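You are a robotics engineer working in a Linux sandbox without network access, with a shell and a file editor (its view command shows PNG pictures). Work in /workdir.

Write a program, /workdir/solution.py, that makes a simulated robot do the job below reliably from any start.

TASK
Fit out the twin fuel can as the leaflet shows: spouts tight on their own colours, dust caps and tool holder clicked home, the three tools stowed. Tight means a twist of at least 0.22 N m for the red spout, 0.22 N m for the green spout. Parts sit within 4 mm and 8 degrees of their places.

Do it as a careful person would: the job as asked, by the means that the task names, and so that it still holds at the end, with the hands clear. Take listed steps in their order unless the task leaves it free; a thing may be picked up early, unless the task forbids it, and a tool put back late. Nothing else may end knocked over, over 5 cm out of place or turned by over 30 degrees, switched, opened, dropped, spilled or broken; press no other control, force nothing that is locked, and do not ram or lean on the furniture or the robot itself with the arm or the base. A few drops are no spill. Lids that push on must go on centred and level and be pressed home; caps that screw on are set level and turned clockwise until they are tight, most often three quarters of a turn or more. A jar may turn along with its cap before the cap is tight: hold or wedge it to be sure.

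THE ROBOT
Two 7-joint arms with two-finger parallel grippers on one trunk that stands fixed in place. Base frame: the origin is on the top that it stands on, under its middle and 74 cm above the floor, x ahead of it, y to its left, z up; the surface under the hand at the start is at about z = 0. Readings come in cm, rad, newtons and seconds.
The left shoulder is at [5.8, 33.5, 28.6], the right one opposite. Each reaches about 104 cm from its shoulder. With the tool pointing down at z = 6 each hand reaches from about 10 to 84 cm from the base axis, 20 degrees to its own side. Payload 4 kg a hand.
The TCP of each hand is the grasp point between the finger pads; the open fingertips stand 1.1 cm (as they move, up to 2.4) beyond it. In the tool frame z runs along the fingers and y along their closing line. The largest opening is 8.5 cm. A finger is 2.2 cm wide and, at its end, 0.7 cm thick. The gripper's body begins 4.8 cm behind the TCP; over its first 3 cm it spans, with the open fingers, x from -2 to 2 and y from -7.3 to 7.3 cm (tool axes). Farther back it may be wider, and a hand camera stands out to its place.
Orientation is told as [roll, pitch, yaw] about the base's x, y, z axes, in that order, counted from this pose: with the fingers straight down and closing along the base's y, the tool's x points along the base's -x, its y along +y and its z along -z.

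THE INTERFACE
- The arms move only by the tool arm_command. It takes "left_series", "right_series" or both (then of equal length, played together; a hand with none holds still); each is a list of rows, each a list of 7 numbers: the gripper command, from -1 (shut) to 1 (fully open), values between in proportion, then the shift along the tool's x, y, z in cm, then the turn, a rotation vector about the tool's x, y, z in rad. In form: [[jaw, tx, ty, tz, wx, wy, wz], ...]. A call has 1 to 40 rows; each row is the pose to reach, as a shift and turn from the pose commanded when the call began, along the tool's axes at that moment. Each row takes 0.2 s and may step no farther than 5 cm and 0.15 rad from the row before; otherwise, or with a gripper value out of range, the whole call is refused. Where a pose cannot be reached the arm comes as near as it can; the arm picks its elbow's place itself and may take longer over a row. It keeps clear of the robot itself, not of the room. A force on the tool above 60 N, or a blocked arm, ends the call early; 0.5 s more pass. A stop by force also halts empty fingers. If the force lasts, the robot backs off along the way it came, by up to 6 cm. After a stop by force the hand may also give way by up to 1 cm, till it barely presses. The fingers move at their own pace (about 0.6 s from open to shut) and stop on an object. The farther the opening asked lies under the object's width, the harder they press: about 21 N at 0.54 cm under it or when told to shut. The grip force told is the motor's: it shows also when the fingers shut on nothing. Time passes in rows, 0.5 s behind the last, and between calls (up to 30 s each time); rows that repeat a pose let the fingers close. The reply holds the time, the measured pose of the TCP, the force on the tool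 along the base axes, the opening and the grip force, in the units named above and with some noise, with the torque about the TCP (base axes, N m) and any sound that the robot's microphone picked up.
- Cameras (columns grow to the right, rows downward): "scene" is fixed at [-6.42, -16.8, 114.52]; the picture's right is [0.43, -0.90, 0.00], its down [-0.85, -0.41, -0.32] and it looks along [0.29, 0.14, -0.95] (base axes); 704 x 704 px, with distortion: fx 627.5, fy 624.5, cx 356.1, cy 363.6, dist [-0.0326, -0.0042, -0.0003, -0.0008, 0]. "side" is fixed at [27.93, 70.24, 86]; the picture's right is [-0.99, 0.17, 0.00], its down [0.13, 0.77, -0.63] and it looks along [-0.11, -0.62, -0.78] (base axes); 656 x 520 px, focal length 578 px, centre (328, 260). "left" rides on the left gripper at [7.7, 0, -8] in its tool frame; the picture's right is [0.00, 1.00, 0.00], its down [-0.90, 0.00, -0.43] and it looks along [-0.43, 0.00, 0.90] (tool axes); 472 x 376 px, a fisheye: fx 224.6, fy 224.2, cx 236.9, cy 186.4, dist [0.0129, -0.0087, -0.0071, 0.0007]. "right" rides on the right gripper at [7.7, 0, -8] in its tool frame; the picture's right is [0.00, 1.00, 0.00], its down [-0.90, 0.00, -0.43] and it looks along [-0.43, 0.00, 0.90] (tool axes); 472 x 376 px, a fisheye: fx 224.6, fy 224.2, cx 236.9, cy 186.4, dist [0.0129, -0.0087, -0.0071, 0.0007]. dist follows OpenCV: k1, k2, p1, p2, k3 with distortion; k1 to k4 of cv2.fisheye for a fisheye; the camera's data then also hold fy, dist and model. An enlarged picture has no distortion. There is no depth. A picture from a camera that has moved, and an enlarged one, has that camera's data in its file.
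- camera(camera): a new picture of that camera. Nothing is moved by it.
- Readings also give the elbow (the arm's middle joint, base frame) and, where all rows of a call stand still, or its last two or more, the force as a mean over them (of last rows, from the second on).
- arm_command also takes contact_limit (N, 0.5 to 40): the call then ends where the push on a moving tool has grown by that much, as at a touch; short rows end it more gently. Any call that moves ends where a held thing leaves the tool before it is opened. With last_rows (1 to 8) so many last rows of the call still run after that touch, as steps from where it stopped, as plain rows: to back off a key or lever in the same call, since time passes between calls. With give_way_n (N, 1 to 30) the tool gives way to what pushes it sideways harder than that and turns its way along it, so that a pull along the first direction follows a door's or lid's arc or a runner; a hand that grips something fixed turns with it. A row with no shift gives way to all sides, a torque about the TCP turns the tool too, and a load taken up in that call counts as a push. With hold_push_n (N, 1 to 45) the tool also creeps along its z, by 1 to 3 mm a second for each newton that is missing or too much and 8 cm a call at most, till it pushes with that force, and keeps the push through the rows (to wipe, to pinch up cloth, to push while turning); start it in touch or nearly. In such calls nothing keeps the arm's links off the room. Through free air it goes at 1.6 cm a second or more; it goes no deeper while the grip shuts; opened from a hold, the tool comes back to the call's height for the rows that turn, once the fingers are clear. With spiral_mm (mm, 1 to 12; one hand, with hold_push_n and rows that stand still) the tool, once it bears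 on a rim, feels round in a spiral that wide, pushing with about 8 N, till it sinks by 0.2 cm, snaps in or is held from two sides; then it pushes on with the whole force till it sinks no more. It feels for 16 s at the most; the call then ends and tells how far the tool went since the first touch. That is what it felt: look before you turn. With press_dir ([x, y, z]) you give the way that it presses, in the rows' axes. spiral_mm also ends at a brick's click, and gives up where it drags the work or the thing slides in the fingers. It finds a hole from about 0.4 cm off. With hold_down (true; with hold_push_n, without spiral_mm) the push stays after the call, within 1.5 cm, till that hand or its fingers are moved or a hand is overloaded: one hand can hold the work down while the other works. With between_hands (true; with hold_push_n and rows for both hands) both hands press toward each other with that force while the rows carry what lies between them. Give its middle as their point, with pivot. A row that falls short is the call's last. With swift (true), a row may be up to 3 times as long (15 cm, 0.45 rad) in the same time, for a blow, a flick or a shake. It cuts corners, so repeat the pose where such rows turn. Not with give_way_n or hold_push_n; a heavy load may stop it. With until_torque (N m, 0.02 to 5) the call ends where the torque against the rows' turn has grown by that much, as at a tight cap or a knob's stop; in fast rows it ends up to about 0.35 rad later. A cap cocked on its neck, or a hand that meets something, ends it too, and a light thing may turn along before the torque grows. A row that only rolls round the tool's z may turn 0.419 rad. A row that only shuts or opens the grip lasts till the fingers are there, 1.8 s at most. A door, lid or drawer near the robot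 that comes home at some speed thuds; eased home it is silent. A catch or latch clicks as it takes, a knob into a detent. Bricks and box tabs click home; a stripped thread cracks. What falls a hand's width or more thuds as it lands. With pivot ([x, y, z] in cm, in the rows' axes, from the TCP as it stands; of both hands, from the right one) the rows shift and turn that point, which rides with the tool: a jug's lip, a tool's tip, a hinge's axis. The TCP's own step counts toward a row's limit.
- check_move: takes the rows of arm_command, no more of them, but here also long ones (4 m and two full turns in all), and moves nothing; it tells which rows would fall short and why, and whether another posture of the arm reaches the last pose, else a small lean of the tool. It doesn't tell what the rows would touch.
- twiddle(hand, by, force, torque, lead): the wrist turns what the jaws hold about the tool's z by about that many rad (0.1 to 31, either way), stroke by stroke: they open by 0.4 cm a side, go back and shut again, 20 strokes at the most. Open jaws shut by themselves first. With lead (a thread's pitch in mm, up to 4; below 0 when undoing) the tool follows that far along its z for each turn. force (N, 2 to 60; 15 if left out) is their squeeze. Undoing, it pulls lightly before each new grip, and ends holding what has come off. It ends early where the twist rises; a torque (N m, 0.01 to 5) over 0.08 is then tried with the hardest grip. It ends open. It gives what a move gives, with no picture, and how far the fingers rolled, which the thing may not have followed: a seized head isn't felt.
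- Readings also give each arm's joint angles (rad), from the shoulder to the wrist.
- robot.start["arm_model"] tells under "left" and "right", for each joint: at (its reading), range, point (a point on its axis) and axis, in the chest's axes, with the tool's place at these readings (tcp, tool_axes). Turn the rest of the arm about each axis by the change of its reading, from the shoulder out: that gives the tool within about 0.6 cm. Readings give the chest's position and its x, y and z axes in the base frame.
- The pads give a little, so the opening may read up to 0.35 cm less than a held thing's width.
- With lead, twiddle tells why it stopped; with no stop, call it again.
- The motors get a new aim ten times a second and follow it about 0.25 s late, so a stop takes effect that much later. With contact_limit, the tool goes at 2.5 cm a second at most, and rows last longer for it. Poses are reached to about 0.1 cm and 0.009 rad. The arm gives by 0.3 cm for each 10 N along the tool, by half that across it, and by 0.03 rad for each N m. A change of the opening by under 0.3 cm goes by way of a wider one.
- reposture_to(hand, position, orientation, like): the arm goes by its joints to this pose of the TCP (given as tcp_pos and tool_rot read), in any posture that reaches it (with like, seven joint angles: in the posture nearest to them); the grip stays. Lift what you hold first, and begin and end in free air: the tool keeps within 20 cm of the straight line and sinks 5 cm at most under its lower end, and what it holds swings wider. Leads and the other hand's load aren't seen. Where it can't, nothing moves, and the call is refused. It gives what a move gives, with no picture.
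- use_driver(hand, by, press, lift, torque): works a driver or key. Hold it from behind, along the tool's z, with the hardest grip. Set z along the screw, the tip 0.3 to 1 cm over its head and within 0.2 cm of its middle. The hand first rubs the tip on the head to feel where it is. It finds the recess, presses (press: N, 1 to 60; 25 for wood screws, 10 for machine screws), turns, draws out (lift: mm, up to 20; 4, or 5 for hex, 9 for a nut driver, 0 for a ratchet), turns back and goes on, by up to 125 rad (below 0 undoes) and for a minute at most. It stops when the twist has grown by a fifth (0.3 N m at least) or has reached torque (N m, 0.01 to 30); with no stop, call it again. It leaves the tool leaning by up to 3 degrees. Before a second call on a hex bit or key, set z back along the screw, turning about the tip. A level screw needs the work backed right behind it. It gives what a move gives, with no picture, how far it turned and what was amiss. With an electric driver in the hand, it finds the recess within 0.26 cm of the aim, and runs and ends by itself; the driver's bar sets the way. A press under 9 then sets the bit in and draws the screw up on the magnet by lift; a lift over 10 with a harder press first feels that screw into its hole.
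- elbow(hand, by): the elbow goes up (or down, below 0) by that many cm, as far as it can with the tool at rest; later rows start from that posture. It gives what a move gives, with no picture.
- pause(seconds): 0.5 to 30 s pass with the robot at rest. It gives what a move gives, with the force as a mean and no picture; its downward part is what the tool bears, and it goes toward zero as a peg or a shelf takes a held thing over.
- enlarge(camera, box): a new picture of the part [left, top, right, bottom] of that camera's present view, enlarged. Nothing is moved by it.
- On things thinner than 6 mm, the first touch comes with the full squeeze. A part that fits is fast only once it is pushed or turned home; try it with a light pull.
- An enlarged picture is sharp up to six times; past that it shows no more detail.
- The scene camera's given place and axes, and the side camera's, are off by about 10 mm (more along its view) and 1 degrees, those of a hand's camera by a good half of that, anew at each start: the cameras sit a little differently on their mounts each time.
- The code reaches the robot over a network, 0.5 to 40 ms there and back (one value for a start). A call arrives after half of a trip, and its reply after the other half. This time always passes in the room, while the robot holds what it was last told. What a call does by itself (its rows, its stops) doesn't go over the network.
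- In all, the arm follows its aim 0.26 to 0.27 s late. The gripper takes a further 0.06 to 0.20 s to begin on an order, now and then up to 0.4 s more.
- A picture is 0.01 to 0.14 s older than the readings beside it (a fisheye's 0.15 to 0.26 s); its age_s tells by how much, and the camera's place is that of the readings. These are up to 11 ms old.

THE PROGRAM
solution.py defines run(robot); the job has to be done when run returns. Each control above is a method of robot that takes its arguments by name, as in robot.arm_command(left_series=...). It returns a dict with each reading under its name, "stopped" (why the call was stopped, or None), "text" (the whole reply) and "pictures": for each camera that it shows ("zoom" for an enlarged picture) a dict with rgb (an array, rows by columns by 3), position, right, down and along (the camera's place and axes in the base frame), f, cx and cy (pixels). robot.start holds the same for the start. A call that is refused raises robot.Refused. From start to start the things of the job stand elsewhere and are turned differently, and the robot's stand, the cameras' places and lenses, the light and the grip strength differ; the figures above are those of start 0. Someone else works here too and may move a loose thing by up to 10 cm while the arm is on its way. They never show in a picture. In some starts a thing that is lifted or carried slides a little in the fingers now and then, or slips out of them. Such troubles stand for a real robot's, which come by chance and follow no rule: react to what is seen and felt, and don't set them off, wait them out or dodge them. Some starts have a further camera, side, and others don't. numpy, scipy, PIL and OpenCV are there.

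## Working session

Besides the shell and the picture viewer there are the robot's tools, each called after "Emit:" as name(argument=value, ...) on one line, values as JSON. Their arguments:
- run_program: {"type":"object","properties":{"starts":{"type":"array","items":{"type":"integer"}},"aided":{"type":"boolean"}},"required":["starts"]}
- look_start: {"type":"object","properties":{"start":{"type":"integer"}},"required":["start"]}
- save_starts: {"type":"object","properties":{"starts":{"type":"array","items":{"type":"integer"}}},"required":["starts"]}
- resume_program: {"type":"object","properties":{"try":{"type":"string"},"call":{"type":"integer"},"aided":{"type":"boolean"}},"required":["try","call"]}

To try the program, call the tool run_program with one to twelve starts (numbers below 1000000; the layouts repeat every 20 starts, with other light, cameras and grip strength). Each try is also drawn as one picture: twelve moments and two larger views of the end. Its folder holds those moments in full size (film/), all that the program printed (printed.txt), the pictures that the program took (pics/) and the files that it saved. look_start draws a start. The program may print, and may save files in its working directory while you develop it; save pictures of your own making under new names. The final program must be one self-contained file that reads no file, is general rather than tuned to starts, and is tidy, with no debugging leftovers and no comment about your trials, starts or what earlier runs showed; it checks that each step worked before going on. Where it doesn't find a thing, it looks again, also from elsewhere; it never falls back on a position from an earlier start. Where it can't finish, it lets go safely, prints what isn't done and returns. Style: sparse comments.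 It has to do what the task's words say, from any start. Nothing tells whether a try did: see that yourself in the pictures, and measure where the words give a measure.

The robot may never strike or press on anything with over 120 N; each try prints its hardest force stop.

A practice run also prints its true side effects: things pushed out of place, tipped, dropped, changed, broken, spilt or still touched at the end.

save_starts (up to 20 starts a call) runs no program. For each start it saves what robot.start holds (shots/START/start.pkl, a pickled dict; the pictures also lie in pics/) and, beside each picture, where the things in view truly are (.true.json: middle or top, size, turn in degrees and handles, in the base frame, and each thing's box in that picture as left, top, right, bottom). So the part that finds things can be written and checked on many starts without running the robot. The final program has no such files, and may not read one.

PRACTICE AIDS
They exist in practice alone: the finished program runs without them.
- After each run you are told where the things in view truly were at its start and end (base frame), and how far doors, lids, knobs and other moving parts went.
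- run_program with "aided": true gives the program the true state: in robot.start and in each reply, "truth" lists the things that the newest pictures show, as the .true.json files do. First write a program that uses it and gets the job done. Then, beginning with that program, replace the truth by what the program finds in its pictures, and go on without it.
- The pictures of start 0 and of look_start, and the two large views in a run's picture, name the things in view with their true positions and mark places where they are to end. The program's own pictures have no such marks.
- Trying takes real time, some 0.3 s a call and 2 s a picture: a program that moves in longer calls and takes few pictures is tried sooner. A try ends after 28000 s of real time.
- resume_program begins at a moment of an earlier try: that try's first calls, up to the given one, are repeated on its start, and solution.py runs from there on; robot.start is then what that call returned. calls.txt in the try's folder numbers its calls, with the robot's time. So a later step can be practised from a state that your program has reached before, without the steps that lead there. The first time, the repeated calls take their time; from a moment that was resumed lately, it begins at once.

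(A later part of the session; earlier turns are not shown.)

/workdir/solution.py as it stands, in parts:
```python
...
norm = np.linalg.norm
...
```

Emit:
run_program(starts=[147,159,161,165,171,173,175,176,177,178,187,196])

```text
start 147: the program ran to its end; ended at 1490 s after 1010 calls; force stops 0; side effects: none; picture: runs/040_start147/film.png
truly, at the start (base frame, cm): twin fuel can middle [50.9, 4.4, 10.8], turned -90.0 degrees; sealing ring middle [19.7, 36.8, 1.5], turned -85.0 degrees; neck strainer middle [35.9, 40.1, 2.2], turned -166.0 degrees; sealing ring middle [20.4, 28.4, 1.5], turned -85.0 degrees; neck strainer middle [50.2, 26.9, 1.8], turned -19.0 degrees; pocket wedge middle [24.7, -31.1, 2.0], turned -90.0 degrees; timber crayon middle [24.4, -24.7, 2.0], turned -90.0 degrees; black plug spanner middle [27.6, -17.4, 1.5], turned -90.0 degrees; red spout middle [49.1, 35.7, 5.0], turned 24.0 degrees; red dust cap middle [33.7, 0.9, 1.1], turned -88.0 degrees; green spout middle [24.6, 0.2, 5.0], turned 146.0 degrees; green dust cap middle [13.2, 14.6, 1.1], turned 110.0 degrees; tool holder middle [41.7, -25.9, 5.3], turned -90.0 degrees; fuel can leaflet middle [57.4, -32.1, 13.3], turned -90.0 degrees; beige tool tray middle [31.6, -24.5, 0.8], turned -90.0 degrees; blue fittings tray middle [28.9, 33.3, 0.6], turned -85.0 degrees
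truly, at the end (base frame, cm): twin fuel can middle [51.0, 4.8, 10.8], turned -96.0 degrees; sealing ring middle [50.8, -4.5, 17.1], turned -167.0 degrees; neck strainer middle [51.0, -4.5, 18.2], turned -112.0 degrees; sealing ring middle [52.9, 13.9, 17.1], turned -122.0 degrees; neck strainer middle [52.9, 13.9, 18.2], turned -27.0 degrees; pocket wedge middle [42.3, 5.7, 17.0], turned 83.0 degrees; timber crayon middle [41.9, 1.2, 16.8], turned -81.0 degrees; black plug spanner middle [43.0, 10.8, 17.2], turned -96.0 degrees; red spout middle [52.9, 13.8, 22.4], turned 10.0 degrees; red dust cap middle [52.9, 13.8, 26.9], turned -1.0 degrees; green spout middle [50.9, -4.5, 22.4], turned -147.0 degrees; green dust cap middle [50.9, -4.5, 26.9], turned 70.0 degrees; tool holder middle [42.8, 5.7, 13.4], turned -96.0 degrees
The can is fitted out.

start 159: the program ran to its end; ended at 1479 s after 1042 calls; force stops 0; side effects: none; picture: runs/040_start159/film.png
truly, at the start (base frame, cm): twin fuel can middle [39.8, -4.5, 10.8], turned -79.0 degrees; sealing ring middle [26.7, 27.3, 1.5], turned -91.0 degrees; neck strainer middle [39.3, 26.9, 2.2], turned 176.0 degrees; sealing ring middle [26.5, 18.9, 1.5], turned -91.0 degrees; neck strainer middle [39.0, 19.9, 2.2], turned -154.0 degrees; pocket wedge middle [30.1, -41.7, 2.0], turned -88.0 degrees; timber crayon middle [29.5, -35.3, 2.0], turned -88.0 degrees; black plug spanner middle [32.5, -28.0, 1.5], turned -88.0 degrees; red spout middle [55.6, -7.0, 5.0], turned -12.0 degrees; red dust cap middle [55.4, 13.4, 1.1], turned -51.0 degrees; green spout middle [47.2, 19.6, 5.4], turned -53.0 degrees; green dust cap middle [62.0, 20.6, 1.1], turned -134.0 degrees; tool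 holder middle [44.5, -39.4, 5.3], turned -68.0 degrees; fuel can leaflet middle [63.1, -43.0, 13.3], turned -90.0 degrees; blue fittings tray middle [35.5, 23.0, 0.6], turned -91.0 degrees; beige tool tray middle [36.7, -34.9, 0.8], turned -88.0 degrees
truly, at the end (base frame, cm): twin fuel can middle [39.8, -4.6, 10.8], turned -80.0 degrees; sealing ring middle [39.1, 4.6, 17.1], turned -128.0 degrees; neck strainer middle [42.2, -13.5, 18.2], turned 111.0 degrees; sealing ring middle [42.2, -13.5, 17.1], turned -126.0 degrees; neck strainer middle [39.2, 4.6, 18.2], turned -160.0 degrees; pocket wedge middle [31.3, -6.2, 17.0], turned 100.0 degrees; timber crayon middle [32.0, -10.5, 16.8], turned 24.0 degrees; black plug spanner middle [30.3, -1.0, 17.2], turned -80.0 degrees; red spout middle [39.1, 4.6, 22.4], turned 8.0 degrees; red dust cap middle [39.1, 4.6, 26.9], turned -22.0 degrees; green spout middle [42.2, -13.5, 22.4], turned -72.0 degrees; green dust cap middle [42.2, -13.5, 26.9], turned -79.0 degrees; tool holder middle [31.6, -6.0, 13.4], turned -80.0 degrees
The can is fitted out.

start 161: the program ran to its end; ended at 1753 s after 1148 calls; force stops 0; side effects: none; picture: runs/040_start161/film.png
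truly, at the start (base frame, cm): twin fuel can middle [32.9, 1.2, 10.8], turned 30.0 degrees; sealing ring middle [27.7, 31.7, 1.5], turned -90.0 degrees; neck strainer middle [45.3, 19.9, 2.2], turned 120.0 degrees; sealing ring middle [27.7, 23.3, 1.5], turned -90.0 degrees; neck strainer middle [16.8, 34.3, 1.8], turned -44.0 degrees; pocket wedge middle [29.7, -36.1, 2.0], turned -90.0 degrees; timber crayon middle [29.4, -29.7, 2.0], turned -90.0 degrees; black plug spanner middle [32.6, -22.4, 1.5], turned -90.0 degrees; red spout middle [58.5, 7.8, 5.0], turned -163.0 degrees; red dust cap middle [47.5, 35.2, 1.5], turned 123.0 degrees; green spout middle [55.4, 37.3, 5.0], turned 6.0 degrees; green dust cap middle [62.0, 22.6, 1.1], turned -113.0 degrees; tool holder middle [46.7, -30.9, 5.3], turned -90.0 degrees; blue fittings tray middle [36.6, 27.5, 0.6], turned -90.0 degrees; beige tool tray middle [36.6, -29.5, 0.8], turned -90.0 degrees; fuel can leaflet middle [63.1, -38.0, 13.3], turned -90.0 degrees
truly, at the end (base frame, cm): twin fuel can middle [32.4, 1.3, 10.8], turned 31.0 degrees; sealing ring middle [39.6, 6.8, 17.1], turned -152.0 degrees; neck strainer middle [24.0, -2.7, 18.2], turned 122.0 degrees; sealing ring middle [24.1, -2.7, 17.1], turned -58.0 degrees; neck strainer middle [39.7, 6.8, 18.2], turned -116.0 degrees; pocket wedge middle [36.9, -6.2, 17.0], turned -149.0 degrees; timber crayon middle [40.7, -3.8, 16.8], turned -45.0 degrees; black plug spanner middle [32.5, -8.7, 17.2], turned 31.0 degrees; red spout middle [24.1, -2.8, 22.4], turned -130.0 degrees; red dust cap middle [24.1, -2.8, 26.9], turned -8.0 degrees; green spout middle [39.8, 6.9, 22.4], turned -15.0 degrees; green dust cap middle [39.8, 6.9, 26.9], turned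 -158.0 degrees; tool holder middle [36.7, -5.7, 13.4], turned 31.0 degrees
Trying again: the sealing ring of the green side catches on its way in
Trying again: the wedge is not where it was
The can is fitted out.

start 165: the program ran to its end; ended at 1562 s after 1005 calls; force stops 0; side effects: none; picture: runs/040_start165/film.png
truly, at the start (base frame, cm): twin fuel can middle [23.6, 11.0, 10.8], turned 33.0 degrees; sealing ring middle [27.7, 41.7, 1.5], turned -90.0 degrees; neck strainer middle [56.8, 40.6, 1.8], turned 18.0 degrees; sealing ring middle [27.7, 33.3, 1.5], turned -90.0 degrees; neck strainer middle [34.5, 38.2, 2.2], turned 73.0 degrees; pocket wedge middle [29.7, -26.1, 2.0], turned -90.0 degrees; timber crayon middle [29.4, -19.7, 2.0], turned -90.0 degrees; black plug spanner middle [32.6, -12.4, 1.5], turned -90.0 degrees; red spout middle [43.0, 41.6, 5.4], turned 162.0 degrees; red dust cap middle [22.2, 32.3, 1.6], turned -90.0 degrees; green spout middle [65.1, 35.6, 5.0], turned -104.0 degrees; green dust cap middle [56.4, 13.4, 1.1], turned -153.0 degrees; tool holder middle [45.1, -24.8, 5.3], turned -116.0 degrees; blue fittings tray middle [36.6, 37.5, 0.6], turned -90.0 degrees; beige tool tray middle [36.6, -19.5, 0.8], turned -90.0 degrees
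truly, at the end (base frame, cm): twin fuel can middle [23.1, 11.4, 10.8], turned 27.0 degrees; sealing ring middle [30.9, 16.3, 17.1], turned -109.0 degrees; neck strainer middle [30.9, 16.4, 18.2], turned -90.0 degrees; sealing ring middle [14.5, 8.1, 17.1], turned -48.0 degrees; neck strainer middle [14.4, 8.1, 18.2], turned 27.0 degrees; pocket wedge middle [26.9, 3.6, 17.0], turned -154.0 degrees; timber crayon middle [31.1, 5.6, 16.8], turned 132.0 degrees; black plug spanner middle [22.4, 1.3, 17.2], turned 26.0 degrees; red spout middle [14.5, 8.1, 22.4], turned 33.0 degrees; red dust cap middle [14.5, 8.1, 26.9], turned -62.0 degrees; green spout middle [30.9, 16.3, 22.4], turned -95.0 degrees; green dust cap middle [30.9, 16.3, 26.9], turned -177.0 degrees; tool holder middle [26.8, 4.0, 13.4], turned 26.0 degrees
The can is fitted out.

start 171: the program ran to its end; ended at 1605 s after 1053 calls; force stops 0; side effects: none; picture: runs/040_start171/film.png
truly, at the start (base frame, cm): twin fuel can middle [26.0, -4.9, 10.8], turned -88.0 degrees; sealing ring middle [17.7, 26.7, 1.5], turned -90.0 degrees; neck strainer middle [9.6, 7.0, 1.8], turned 129.0 degrees; sealing ring middle [17.7, 18.3, 1.5], turned -90.0 degrees; neck strainer middle [29.4, 27.4, 2.2], turned 49.0 degrees; pocket wedge middle [19.7, -42.3, 2.0], turned -90.0 degrees; timber crayon middle [19.3, -35.9, 2.0], turned -90.0 degrees; black plug spanner middle [22.5, -28.6, 1.5], turned -90.0 degrees; red spout middle [36.8, 19.8, 5.4], turned 104.0 degrees; red dust cap middle [13.2, -2.5, 1.1], turned 79.0 degrees; green spout middle [40.3, 0.1, 5.0], turned 164.0 degrees; green dust cap middle [45.3, 7.5, 1.1], turned -135.0 degrees; tool holder middle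 [46.0, -12.1, 4.9], turned -69.0 degrees; fuel can leaflet middle [53.1, -43.0, 13.3], turned -90.0 degrees; beige tool tray middle [26.6, -35.7, 0.8], turned -90.0 degrees
truly, at the end (base frame, cm): twin fuel can middle [30.5, -5.0, 10.8], turned -88.0 degrees; sealing ring middle [31.0, 4.2, 17.1], turned -104.0 degrees; neck strainer middle [31.8, -14.2, 18.2], turned 29.0 degrees; sealing ring middle [31.8, -14.1, 17.1], turned 152.0 degrees; neck strainer middle [31.1, 4.2, 18.2], turned 36.0 degrees; pocket wedge middle [21.8, -5.3, 17.0], turned 93.0 degrees; timber crayon middle [22.0, -9.8, 16.8], turned -163.0 degrees; black plug spanner middle [21.5, -0.2, 17.2], turned -88.0 degrees; red spout middle [31.0, 4.2, 22.4], turned 125.0 degrees; red dust cap middle [31.0, 4.2, 26.9], turned 55.0 degrees; green spout middle [31.7, -14.1, 22.4], turned 173.0 degrees; green dust cap middle [31.7, -14.1, 26.9], turned 177.0 degrees; tool holder middle [22.2, -5.3, 13.4], turned -87.0 degrees; blue t-shirt middle [34.6, 59.6, 0.2]
Trying again: no hand can move the dust cap of the red side
The can is fitted out.

start 173: the program ran to its end; ended at 1485 s after 1010 calls; force stops 0; side effects: none; picture: runs/040_start173/film.png
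truly, at the start (base frame, cm): twin fuel can middle [30.5, 3.7, 10.8], turned 88.0 degrees; sealing ring middle [27.7, 36.7, 1.5], turned -90.0 degrees; neck strainer middle [45.6, 25.7, 2.2], turned 144.0 degrees; sealing ring middle [27.7, 28.3, 1.5], turned -90.0 degrees; neck strainer middle [53.3, 15.4, 1.8], turned 85.0 degrees; pocket wedge middle [29.7, -31.1, 2.0], turned -90.0 degrees; timber crayon middle [29.4, -24.7, 2.0], turned -90.0 degrees; black plug spanner middle [32.5, -17.4, 1.5], turned -90.0 degrees; red spout middle [54.9, 33.4, 5.0], turned 123.0 degrees; red dust cap middle [44.6, 11.4, 1.1], turned 24.0 degrees; green spout middle [15.8, 36.4, 5.0], turned 132.0 degrees; green dust cap middle [31.5, 20.6, 1.1], turned 69.0 degrees; tool holder middle [42.1, -30.4, 5.3], turned -102.0 degrees; fuel can leaflet middle [63.1, -33.0, 13.3], turned -90.0 degrees; beige tool tray middle [36.6, -24.5, 0.8], turned -90.0 degrees; blue fittings tray middle [36.6, 32.5, 0.6], turned -90.0 degrees
truly, at the end (base frame, cm): twin fuel can middle [31.5, 3.7, 10.8], turned 84.0 degrees; sealing ring middle [31.4, 13.0, 17.1], turned -126.0 degrees; neck strainer middle [29.7, -5.3, 18.2], turned 167.0 degrees; sealing ring middle [29.6, -5.2, 17.1], turned -97.0 degrees; neck strainer middle [31.6, 12.9, 18.2], turned 127.0 degrees; pocket wedge middle [40.2, 2.9, 17.0], turned 84.0 degrees; timber crayon middle [40.6, 7.2, 16.8], turned -171.0 degrees; black plug spanner middle [39.6, -2.3, 17.2], turned 84.0 degrees; red spout middle [29.6, -5.3, 22.4], turned 20.0 degrees; red dust cap middle [29.6, -5.3, 26.9], turned 1.0 degrees; green spout middle [31.6, 13.0, 22.4], turned 100.0 degrees; green dust cap middle [31.6, 13.0, 26.9], turned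 58.0 degrees; tool holder middle [39.7, 2.9, 13.4], turned 84.0 degrees
Trying again: no hand can move the dust cap of the green side
The can is fitted out.

start 175: the program ran to its end; ended at 1725 s after 1132 calls; force stops 0; side effects: none; picture: runs/040_start175/film.png
truly, at the start (base frame, cm): twin fuel can middle [30.1, 5.2, 10.8], turned -89.0 degrees; sealing ring middle [17.7, 36.7, 1.5], turned -90.0 degrees; neck strainer middle [10.2, 23.9, 1.8], turned 9.0 degrees; sealing ring middle [17.7, 28.3, 1.5], turned -90.0 degrees; neck strainer middle [30.5, 38.8, 2.2], turned -100.0 degrees; pocket wedge middle [19.7, -31.1, 2.0], turned -90.0 degrees; timber crayon middle [19.4, -24.7, 2.0], turned -90.0 degrees; black plug spanner middle [22.5, -17.4, 1.5], turned -90.0 degrees; red spout middle [42.8, 18.0, 5.0], turned 110.0 degrees; red dust cap middle [28.8, 44.3, 1.1], turned 103.0 degrees; green spout middle [13.9, 17.0, 5.0], turned 99.0 degrees; green dust cap middle [45.0, 40.3, 1.1], turned 15.0 degrees; tool holder middle [33.4, -30.9, 5.3], turned 144.0 degrees; blue fittings tray middle [26.6, 32.5, 0.6], turned -90.0 degrees; fuel can leaflet middle [53.0, -33.8, 13.3], turned -89.0 degrees; beige tool tray middle [26.6, -24.5, 0.8], turned -90.0 degrees
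truly, at the end (base frame, cm): twin fuel can middle [30.5, 5.5, 10.8], turned -95.0 degrees; sealing ring middle [30.5, -3.7, 17.1], turned -96.0 degrees; neck strainer middle [30.5, -3.7, 18.2], turned -25.0 degrees; sealing ring middle [32.3, 14.6, 17.1], turned -112.0 degrees; neck strainer middle [32.2, 14.6, 18.2], turned -106.0 degrees; pocket wedge middle [21.8, 6.4, 17.0], turned 84.0 degrees; timber crayon middle [21.5, 1.7, 16.8], turned 99.0 degrees; black plug spanner middle [22.3, 11.4, 17.2], turned -95.0 degrees; red spout middle [32.2, 14.5, 22.4], turned 76.0 degrees; red dust cap middle [32.2, 14.5, 26.9], turned 63.0 degrees; green spout middle [30.5, -3.8, 22.4], turned 14.0 degrees; green dust cap middle [30.5, -3.8, 26.9], turned -97.0 degrees; tool holder middle [22.3, 6.3, 13.4], turned -96.0 degrees; blue t-shirt middle [34.6, 69.6, 0.2]
Trying again: the sealing ring of the green side has moved
The can is fitted out.

start 176: the program ran to its end; ended at 1616 s after 1112 calls; force stops 0; side effects: none; picture: runs/040_start176/film.png
truly, at the start (base frame, cm): twin fuel can middle [31.6, 3.5, 10.8], turned -85.0 degrees; sealing ring middle [19.9, 38.1, 1.5], turned -92.0 degrees; neck strainer middle [57.2, 12.8, 1.8], turned -169.0 degrees; sealing ring middle [19.5, 29.7, 1.5], turned -92.0 degrees; neck strainer middle [18.0, 10.5, 1.8], turned -129.0 degrees; pocket wedge middle [24.7, -31.1, 2.0], turned -90.0 degrees; timber crayon middle [24.4, -24.7, 2.0], turned -90.0 degrees; black plug spanner middle [27.6, -17.4, 1.5], turned -90.0 degrees; red spout middle [17.0, 18.3, 5.0], turned -13.0 degrees; red dust cap middle [43.9, 11.5, 1.1], turned 117.0 degrees; green spout middle [49.7, 35.7, 5.0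], turned 130.0 degrees; green dust cap middle [50.4, 11.9, 1.1], turned 133.0 degrees; tool holder middle [41.0, -27.8, 5.3], turned -69.0 degrees; fuel can leaflet middle [58.1, -33.0, 13.3], turned -90.0 degrees; beige tool tray middle [31.6, -24.5, 0.8], turned -90.0 degrees; blue fittings tray middle [28.6, 33.5, 0.6], turned -92.0 degrees
truly, at the end (base frame, cm): twin fuel can middle [32.7, 3.4, 10.8], turned -93.0 degrees; sealing ring middle [33.1, -5.8, 17.1], turned -99.0 degrees; neck strainer middle [33.0, -5.8, 18.2], turned -171.0 degrees; sealing ring middle [34.2, 12.5, 17.1], turned -128.0 degrees; neck strainer middle [34.2, 12.6, 18.2], turned -174.0 degrees; pocket wedge middle [24.1, 4.0, 17.0], turned 87.0 degrees; timber crayon middle [23.7, -0.5, 16.8], turned 11.0 degrees; black plug spanner middle [24.2, 9.1, 17.2], turned -93.0 degrees; red spout middle [34.1, 12.6, 22.4], turned -62.0 degrees; red dust cap middle [34.1, 12.6, 26.9], turned 69.0 degrees; green spout middle [33.0, -5.8, 22.4], turned 77.0 degrees; green dust cap middle [33.0, -5.8, 26.9], turned 145.0 degrees; tool holder middle [24.4, 3.9, 13.4], turned -93.0 degrees
The can is fitted out.

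start 177: the program ran to its end; ended at 1541 s after 1039 calls; force stops 0; side effects: none; picture: runs/040_start177/film.png
truly, at the start (base frame, cm): twin fuel can middle [36.8, 12.2, 10.8], turned -87.0 degrees; sealing ring middle [27.7, 41.7, 1.5], turned -90.0 degrees; neck strainer middle [18.0, 35.8, 1.8], turned -165.0 degrees; sealing ring middle [27.7, 33.3, 1.5], turned -90.0 degrees; neck strainer middle [54.5, 38.8, 1.8], turned -2.0 degrees; pocket wedge middle [29.4, -27.4, 2.0], turned -90.0 degrees; timber crayon middle [29.1, -20.9, 2.0], turned -90.0 degrees; black plug spanner middle [32.3, -13.7, 1.5], turned -90.0 degrees; red spout middle [40.9, 44.3, 5.4], turned -1.0 degrees; red dust cap middle [23.9, 19.6, 1.1], turned -92.0 degrees; green spout middle [53.9, 6.9, 5.0], turned -75.0 degrees; green dust cap middle [37.4, 35.8, 1.5], turned 61.0 degrees; tool holder middle [45.0, -26.4, 5.3], turned 104.0 degrees; blue fittings tray middle [36.6, 37.5, 0.6], turned -90.0 degrees; beige tool tray middle [36.3, -20.8, 0.8], turned -90.0 degrees; fuel can leaflet middle [63.1, -28.0, 13.3], turned -90.0 degrees
truly, at the end (base frame, cm): twin fuel can middle [37.1, 12.4, 10.8], turned -90.0 degrees; sealing ring middle [38.0, 21.5, 17.1], turned 158.0 degrees; neck strainer middle [38.0, 3.2, 18.2], turned 131.0 degrees; sealing ring middle [38.0, 3.3, 17.1], turned -135.0 degrees; neck strainer middle [38.1, 21.6, 18.2], turned -4.0 degrees; pocket wedge middle [28.4, 12.3, 17.0], turned -90.0 degrees; timber crayon middle [28.4, 8.0, 16.8], turned 15.0 degrees; black plug spanner middle [28.5, 17.5, 17.2], turned -90.0 degrees; red spout middle [38.0, 21.6, 22.4], turned -33.0 degrees; red dust cap middle [38.0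, 21.6, 26.9], turned -95.0 degrees; green spout middle [38.0, 3.2, 22.4], turned -110.0 degrees; green dust cap middle [38.0, 3.2, 26.9], turned 59.0 degrees; tool holder middle [28.9, 12.4, 13.4], turned -90.0 degrees
The can is fitted out.

start 178: the program ran to its end; ended at 1612 s after 1066 calls; force stops 0; side effects: none; picture: runs/040_start178/film.png
truly, at the start (base frame, cm): twin fuel can middle [19.9, 0.9, 10.8], turned -84.0 degrees; sealing ring middle [27.7, 31.7, 1.5], turned -90.0 degrees; neck strainer middle [20.5, 28.3, 1.8], turned -49.0 degrees; sealing ring middle [27.7, 23.3, 1.5], turned -90.0 degrees; neck strainer middle [50.4, 1.1, 1.8], turned -94.0 degrees; pocket wedge middle [30.2, -35.4, 2.0], turned -88.0 degrees; timber crayon middle [29.6, -29.0, 2.0], turned -88.0 degrees; black plug spanner middle [32.5, -21.7, 1.5], turned -88.0 degrees; red spout middle [62.5, 27.0, 5.0], turned 31.0 degrees; red dust cap middle [43.4, 9.8, 1.1], turned 131.0 degrees; green spout middle [52.7, 12.7, 5.0], turned -24.0 degrees; green dust cap middle [34.8, 20.0, 1.5], turned -148.0 degrees; tool holder middle [39.1, -4.5, 4.9], turned -4.0 degrees; blue fittings tray middle [36.6, 27.5, 0.6], turned -90.0 degrees; beige tool tray middle [36.8, -28.6, 0.8], turned -88.0 degrees
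truly, at the end (base frame, cm): twin fuel can middle [20.8, 1.1, 10.8], turned -94.0 degrees; sealing ring middle [22.3, 10.2, 17.1], turned -123.0 degrees; neck strainer middle [22.3, 10.1, 18.2], turned -102.0 degrees; sealing ring middle [21.1, -8.1, 17.1], turned -139.0 degrees; neck strainer middle [21.0, -8.1, 18.2], turned -34.0 degrees; pocket wedge middle [12.1, 1.7, 17.0], turned 86.0 degrees; timber crayon middle [11.9, -2.8, 16.8], turned 11.0 degrees; black plug spanner middle [12.4, 6.8, 17.2], turned -93.0 degrees; red spout middle [22.4, 10.2, 22.4], turned 7.0 degrees; red dust cap middle [22.4, 10.2, 26.9], turned 164.0 degrees; green spout middle [21.1, -8.2, 22.4], turned -114.0 degrees; green dust cap middle [21.1, -8.2, 26.9], turned 143.0 degrees; tool holder middle [12.6, 1.7, 13.4], turned -94.0 degrees
The can is fitted out.

start 187: the program ran to its end; ended at 1497 s after 1001 calls; force stops 0; side effects: none; picture: runs/040_start187/film.png
truly, at the start (base frame, cm): twin fuel can middle [50.9, 4.4, 10.8], turned -90.0 degrees; sealing ring middle [19.7, 36.8, 1.5], turned -85.0 degrees; neck strainer middle [35.9, 40.1, 2.2], turned -166.0 degrees; sealing ring middle [20.4, 28.4, 1.5], turned -85.0 degrees; neck strainer middle [50.2, 26.9, 1.8], turned -19.0 degrees; pocket wedge middle [24.7, -31.1, 2.0], turned -90.0 degrees; timber crayon middle [24.4, -24.7, 2.0], turned -90.0 degrees; black plug spanner middle [27.6, -17.4, 1.5], turned -90.0 degrees; red spout middle [49.1, 35.7, 5.0], turned 24.0 degrees; red dust cap middle [33.7, 0.9, 1.1], turned -88.0 degrees; green spout middle [24.6, 0.2, 5.0], turned 146.0 degrees; green dust cap middle [13.2, 14.6, 1.1], turned 110.0 degrees; tool holder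 middle [41.7, -25.9, 5.3], turned -90.0 degrees; fuel can leaflet middle [57.4, -32.1, 13.3], turned -90.0 degrees; beige tool tray middle [31.6, -24.5, 0.8], turned -90.0 degrees
truly, at the end (base frame, cm): twin fuel can middle [52.0, 4.5, 10.8], turned -98.0 degrees; sealing ring middle [54.1, 13.5, 17.1], turned -108.0 degrees; neck strainer middle [54.2, 13.5, 18.2], turned -129.0 degrees; sealing ring middle [51.7, -4.7, 17.1], turned -170.0 degrees; neck strainer middle [51.7, -4.7, 18.2], turned -57.0 degrees; pocket wedge middle [43.4, 5.6, 17.0], turned 82.0 degrees; timber crayon middle [42.7, 1.3, 16.8], turned 7.0 degrees; black plug spanner middle [44.2, 10.7, 17.2], turned -97.0 degrees; red spout middle [54.2, 13.5, 22.4], turned -38.0 degrees; red dust cap middle [54.2, 13.5, 26.9], turned 9.0 degrees; green spout middle [51.7, -4.8, 22.4], turned -156.0 degrees; green dust cap middle [51.7, -4.8, 26.9], turned 77.0 degrees; tool holder middle [43.9, 5.6, 13.4], turned -98.0 degrees
The can is fitted out.

start 196: the program ran to its end; ended at 1594 s after 1075 calls; force stops 0; side effects: none; picture: runs/040_start196/film.png
truly, at the start (base frame, cm): twin fuel can middle [31.6, 3.5, 10.8], turned -85.0 degrees; sealing ring middle [19.9, 38.1, 1.5], turned -92.0 degrees; neck strainer middle [57.2, 12.7, 1.8], turned -169.0 degrees; sealing ring middle [19.5, 29.7, 1.5], turned -92.0 degrees; neck strainer middle [18.0, 10.5, 1.8], turned -129.0 degrees; pocket wedge middle [24.7, -31.1, 2.0], turned -90.0 degrees; timber crayon middle [24.4, -24.7, 2.0], turned -90.0 degrees; black plug spanner middle [27.5, -17.4, 1.5], turned -90.0 degrees; red spout middle [17.0, 18.3, 5.0], turned -13.0 degrees; red dust cap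 middle [43.9, 11.5, 1.1], turned 117.0 degrees; green spout middle [49.7, 35.7, 5.0], turned 130.0 degrees; green dust cap middle [50.4, 11.8, 1.1], turned 133.0 degrees; tool holder middle [41.0, -27.8, 5.3], turned -69.0 degrees; fuel can leaflet middle [58.1, -33.0, 13.3], turned -90.0 degrees; beige tool tray middle [31.6, -24.5, 0.8], turned -90.0 degrees; blue fittings tray middle [28.6, 33.5, 0.6], turned -92.0 degrees
truly, at the end (base frame, cm): twin fuel can middle [31.7, 3.6, 10.8], turned -88.0 degrees; sealing ring middle [32.9, -5.5, 17.1], turned -105.0 degrees; neck strainer middle [32.8, -5.5, 18.2], turned 130.0 degrees; sealing ring middle [32.3, 12.9, 17.1], turned -119.0 degrees; neck strainer middle [32.3, 12.8, 18.2], turned -168.0 degrees; pocket wedge middle [23.1, 3.5, 17.0], turned 92.0 degrees; timber crayon middle [23.2, -1.1, 16.8], turned 16.0 degrees; black plug spanner middle [22.8, 8.5, 17.2], turned -88.0 degrees; red spout middle [32.4, 12.9, 22.4], turned -55.0 degrees; red dust cap middle [32.4, 12.9, 26.9], turned 155.0 degrees; green spout middle [32.9, -5.5, 22.4], turned 16.0 degrees; green dust cap middle [32.9, -5.5, 26.9], turned 99.0 degrees; tool holder middle [23.5, 3.4, 13.4], turned -88.0 degrees
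Trying again: the strainer of the green side is not where it was
The can is fitted out.
```

```bash
cd /workdir && cat > /tmp/meas.py <<'E'
import numpy as np
# can x y yaw | ring ring strainer strainer | wedge(x y yaw) crayon spanner(x y yaw) | rspout rcap gspout gcap | holder(x y yaw)
D={
160:"34.5 6.6 -90 35.5 -2.5 35.4 15.8 35.4 -2.5 35.5 15.9 25.9 6.7 89 25.8 2.1 25.8 11.7 -90 35.4 15.8 35.4 15.8 35.4 -2.6 35.4 -2.6 26.3 6.6 -90",
162:"45.7 2.5 173 36.5 2.7 54.7 0.4 36.6 2.8 54.8 0.5 46.8 11.2 173 42.4 11.6 51.9 10.6 173 54.8 0.5 54.8 0.5 36.5 2.8 36.5 2.8 46.7 10.7 173",
163:"34.3 0.0 114 37.2 -8.8 29.8 7.9 37.1 -8.8 29.7 8.0 42.2 3.6 114 40.5 7.6 44.3 -1.2 115 37.2 -8.8 37.2 -8.8 29.7 8.1 29.7 8.1 41.8 3.3 113",
164:"23.5 -1.4 84 23.6 7.8 21.8 -10.5 21.7 -10.5 23.5 7.8 32.2 -2.3 84 32.6 2.2 31.6 -7.3 85 21.7 -10.5 21.7 -10.5 23.5 7.9 23.5 7.9 31.7 -2.2 84",
166:"49.3 -9.3 -17 40.8 -5.8 58.3 -11.0 58.3 -11.1 40.8 -5.8 46.8 -17.7 163 51.2 -18.9 41.9 -16.2 -17 40.8 -5.8 40.8 -5.8 58.4 -11.1 58.4 -11.1 46.9 -17.2 -17",
167:"52.3 5.0 -102 51.4 -4.1 55.0 13.9 51.4 -4.2 55.1 13.8 43.8 6.7 78 42.9 2.5 44.9 11.8 -102 55.1 13.8 55.1 13.8 51.3 -4.2 51.3 -4.2 44.3 6.7 -102",
168:"45.6 8.5 131 38.9 14.8 50.9 1.0 50.9 0.9 38.9 14.9 52.2 14.2 131 49.3 17.5 55.5 10.3 131 50.9 1.0 50.9 1.0 38.9 14.9 38.9 14.9 51.8 13.9 131",
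169:"25.2 0.2 15 33.8 3.5 16.1 -1.2 16.1 -1.3 34.0 3.3 27.4 -8.3 -166 31.8 -7.0 22.5 -9.5 15 16.1 -1.3 16.1 -1.3 33.9 3.4 33.9 3.4 27.3 -7.8 14",
170:"17.6 -0.2 -90 18.5 -9.3 18.4 9.0 18.5 -9.3 18.5 9.0 8.9 -0.1 90 8.9 -4.7 8.9 4.9 -90 18.5 9.0 18.5 9.0 18.5 -9.4 18.5 -9.4 9.3 -0.2 -90",
172:"51.6 6.1 80 52.2 15.3 49.2 -2.7 49.1 -2.8 52.3 15.3 60.1 4.6 80 60.9 8.9 59.2 -0.4 81 49.1 -2.8 49.1 -2.8 52.3 15.3 52.3 15.3 59.7 4.7 80",
174:"40.0 -3.0 -2 30.8 -1.8 49.3 -2.5 49.2 -2.5 30.9 -1.8 39.7 -11.7 -3 44.1 -12.0 34.6 -11.5 -3 30.9 -1.7 30.9 -1.7 49.3 -2.5 49.3 -2.5 39.7 -11.3 -3",
179:"40.0 -4.4 -80 39.2 4.7 42.7 -13.3 42.5 -13.3 39.2 4.8 31.4 -6.0 101 32.3 -10.3 30.6 -0.9 -80 39.3 4.8 39.3 4.8 42.6 -13.3 42.6 -13.3 31.9 -5.9 -79",
147:"51.0 4.8 -96 50.8 -4.5 52.9 13.9 51.0 -4.5 52.9 13.9 42.3 5.7 83 41.9 1.2 43.0 10.8 -96 52.9 13.8 52.9 13.8 50.9 -4.5 50.9 -4.5 42.8 5.7 -96",
159:"39.8 -4.6 -80 39.1 4.6 42.2 -13.5 42.2 -13.5 39.2 4.6 31.3 -6.2 100 32.0 -10.5 30.3 -1.0 -80 39.1 4.6 39.1 4.6 42.2 -13.5 42.2 -13.5 31.6 -6.0 -80",
161:"32.4 1.3 31 39.6 6.8 24.1 -2.7 24.0 -2.7 39.7 6.8 36.9 -6.2 -149 40.7 -3.8 32.5 -8.7 31 24.1 -2.8 24.1 -2.8 39.8 6.9 39.8 6.9 36.7 -5.7 31",
165:"23.1 11.4 27 30.9 16.3 14.5 8.1 30.9 16.4 14.4 8.1 26.9 3.6 -154 31.1 5.6 22.4 1.3 26 14.5 8.1 14.5 8.1 30.9 16.3 30.9 16.3 26.8 4.0 26",
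171:"30.5 -5.0 -88 31.0 4.2 31.8 -14.1 31.8 -14.2 31.1 4.2 21.8 -5.3 93 22.0 -9.8 21.5 -0.2 -88 31.0 4.2 31.0 4.2 31.7 -14.1 31.7 -14.1 22.2 -5.3 -87",
173:"31.5 3.7 84 31.4 13.0 29.6 -5.2 29.7 -5.3 31.6 12.9 40.2 2.9 84 40.6 7.2 39.6 -2.3 84 29.6 -5.3 29.6 -5.3 31.6 13.0 31.6 13.0 39.7 2.9 84",
175:"30.5 5.5 -95 30.5 -3.7 32.3 14.6 30.5 -3.7 32.2 14.6 21.8 6.4 84 21.5 1.7 22.3 11.4 -95 32.2 14.5 32.2 14.5 30.5 -3.8 30.5 -3.8 22.3 6.3 -96",
176:"32.7 3.4 -93 33.1 -5.8 34.2 12.5 33.0 -5.8 34.2 12.6 24.1 4.0 87 23.7 -0.5 24.2 9.1 -93 34.1 12.6 34.1 12.6 33.0 -5.8 33.0 -5.8 24.4 3.9 -93",
177:"37.1 12.4 -90 38.0 21.5 38.0 3.3 38.0 3.2 38.1 21.6 28.4 12.3 -90 28.4 8.0 28.5 17.5 -90 38.0 21.6 38.0 21.6 38.0 3.2 38.0 3.2 28.9 12.4 -90",
178:"20.8 1.1 -94 22.3 10.2 21.1 -8.1 22.3 10.1 21.0 -8.1 12.1 1.7 86 11.9 -2.8 12.4 6.8 -93 22.4 10.2 22.4 10.2 21.1 -8.2 21.1 -8.2 12.6 1.7 -94",
187:"52.0 4.5 -98 54.1 13.5 51.7 -4.7 54.2 13.5 51.7 -4.7 43.4 5.6 82 42.7 1.3 44.2 10.7 -97 54.2 13.5 54.2 13.5 51.7 -4.8 51.7 -4.8 43.9 5.6 -98",
196:"31.7 3.6 -88 32.9 -5.5 32.3 12.9 32.8 -5.5 32.3 12.8 23.1 3.5 92 23.2 -1.1 22.8 8.5 -88 32.4 12.9 32.4 12.9 32.9 -5.5 32.9 -5.5 23.5 3.4 -88"}
rows,yaws=[],[]
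for k,s in D.items():
    v=list(map(float,s.split())); a=np.radians(v[2]); R=np.array([[np.cos(a),np.sin(a)],[-np.sin(a),np.cos(a)]])
    L=lambda i:R@(np.array(v[i:i+2])-v[:2])
    srt=lambda *p:sorted(p,key=lambda q:q[0])
    rows.append([*srt(L(3),L(5)),*srt(L(7),L(9)),L(11),L(14),L(16),L(19),L(21),L(23),L(25),L(27)])
    yaws.append([(v[i]-v[2]+90)%180-90 for i in (13,18,29)])
rows=np.array(rows); m=np.median(rows,0)
for n,c,d in zip("ringR ringG strR strG wedge crayon spanner rspout rcap gspout gcap holder".split(),m,np.linalg.norm(rows-m,axis=2).max(0)): print(n,c.round(2),'max spread mm',round(10*d,1))
print('yaw off',np.abs(yaws).max(0))
E
python /tmp/meas.py; cmp solution.py runs/040_start196/solution.py && cmp solution.py runs/039_start160/solution.py && echo same-file
grep -n "NECK_X =\|HOLDER_SEAT =" solution.py
echo ---; grep -n "^import\|^from\|print(\|[^._a-z]open(\|imwrite\|pickle\|truth\|sleep" solution.py
echo ---; grep -n "#" solution.py | cut -c1-140
echo ---; grep -n -i "trial\|debug\|earlier run\|todo\|start [0-9]" solution.py
echo ---; head -3 runs/039_start163/calls.txt; grep -il "thud\|crack" runs/039_*/calls.txt runs/040_*/calls.txt; awk '{print}' runs/039_start163/calls.txt | grep -i "stop\|left the\|leaves" | cut -c1-200 | tail -30
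```

```text
ringR [-9.18  0.9 ] max spread mm 1.7
ringG [9.16 0.92] max spread mm 2.1
strR [-9.2   0.91] max spread mm 1.3
strG [9.17 0.9 ] max spread mm 2.2
wedge [ 0.   -8.71] max spread mm 2.3
crayon [ 4.47 -8.67] max spread mm 1.9
spanner [-5.11 -8.68] max spread mm 1.7
rspout [-9.19  0.91] max spread mm 1.5
rcap [-9.19  0.91] max spread mm 1.5
gspout [9.22 0.89] max spread mm 1.2
gcap [9.22 0.89] max spread mm 1.2
holder [-0.   -8.24] max spread mm 1.0
yaw off [1. 1. 1.]
same-file
248:NECK_X = {"red": -9.2, "green": 9.2}
250:HOLDER_SEAT = shift(0, -9.6, 8.5)
---
3:import collections
4:import functools
5:import itertools
7:import cv2
8:import numpy as np
9:from scipy.ndimage import gaussian_filter1d
10:from scipy.spatial.transform import Rotation
1129:    def open(self, gap):
1799:            print("Giving up:", error)
1804:                print(f"The {hand.name} hand is not clear:", trouble)
1806:        print("Not fitted: " + ", ".join(missing) if missing else "The can is fitted out.")
1817:                print("Trying again:", trouble)
---
34:# ---------------------------------------------------------------- geometry
138:# ---------------------------------------------------------------- shapes
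417:# ---------------------------------------------------------------- arm model
596:# ---------------------------------------------------------------- pictures
738:# ---------------------------------------------------------------- finding
956:# ---------------------------------------------------------------- hands
1250:# ---------------------------------------------------------------- grips
1420:# ---------------------------------------------------------------- scouting
1422:# Spots over which a hand's camera stands so that it sees the whole table
1740:# ---------------------------------------------------------------- the job
1884:    # Looking
1959:    # Planning
2048:    # Picking up and setting down
2284:    # Fitting
---
---
1 7.4 s reposture_to
2 11.8 s reposture_to
3 12.8 s pause
```

View /workdir/runs/040_start171/film.png

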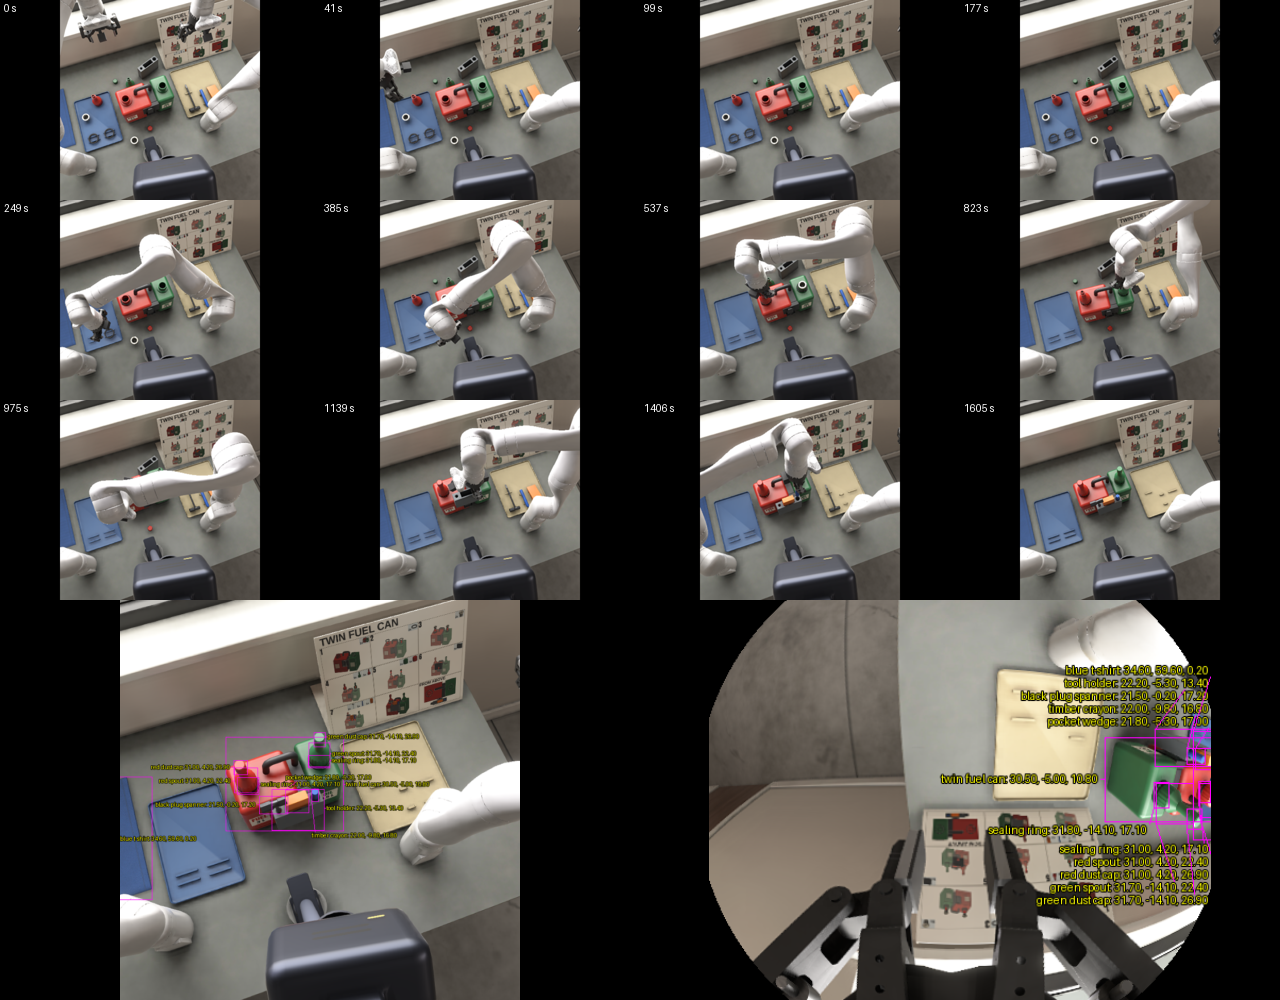

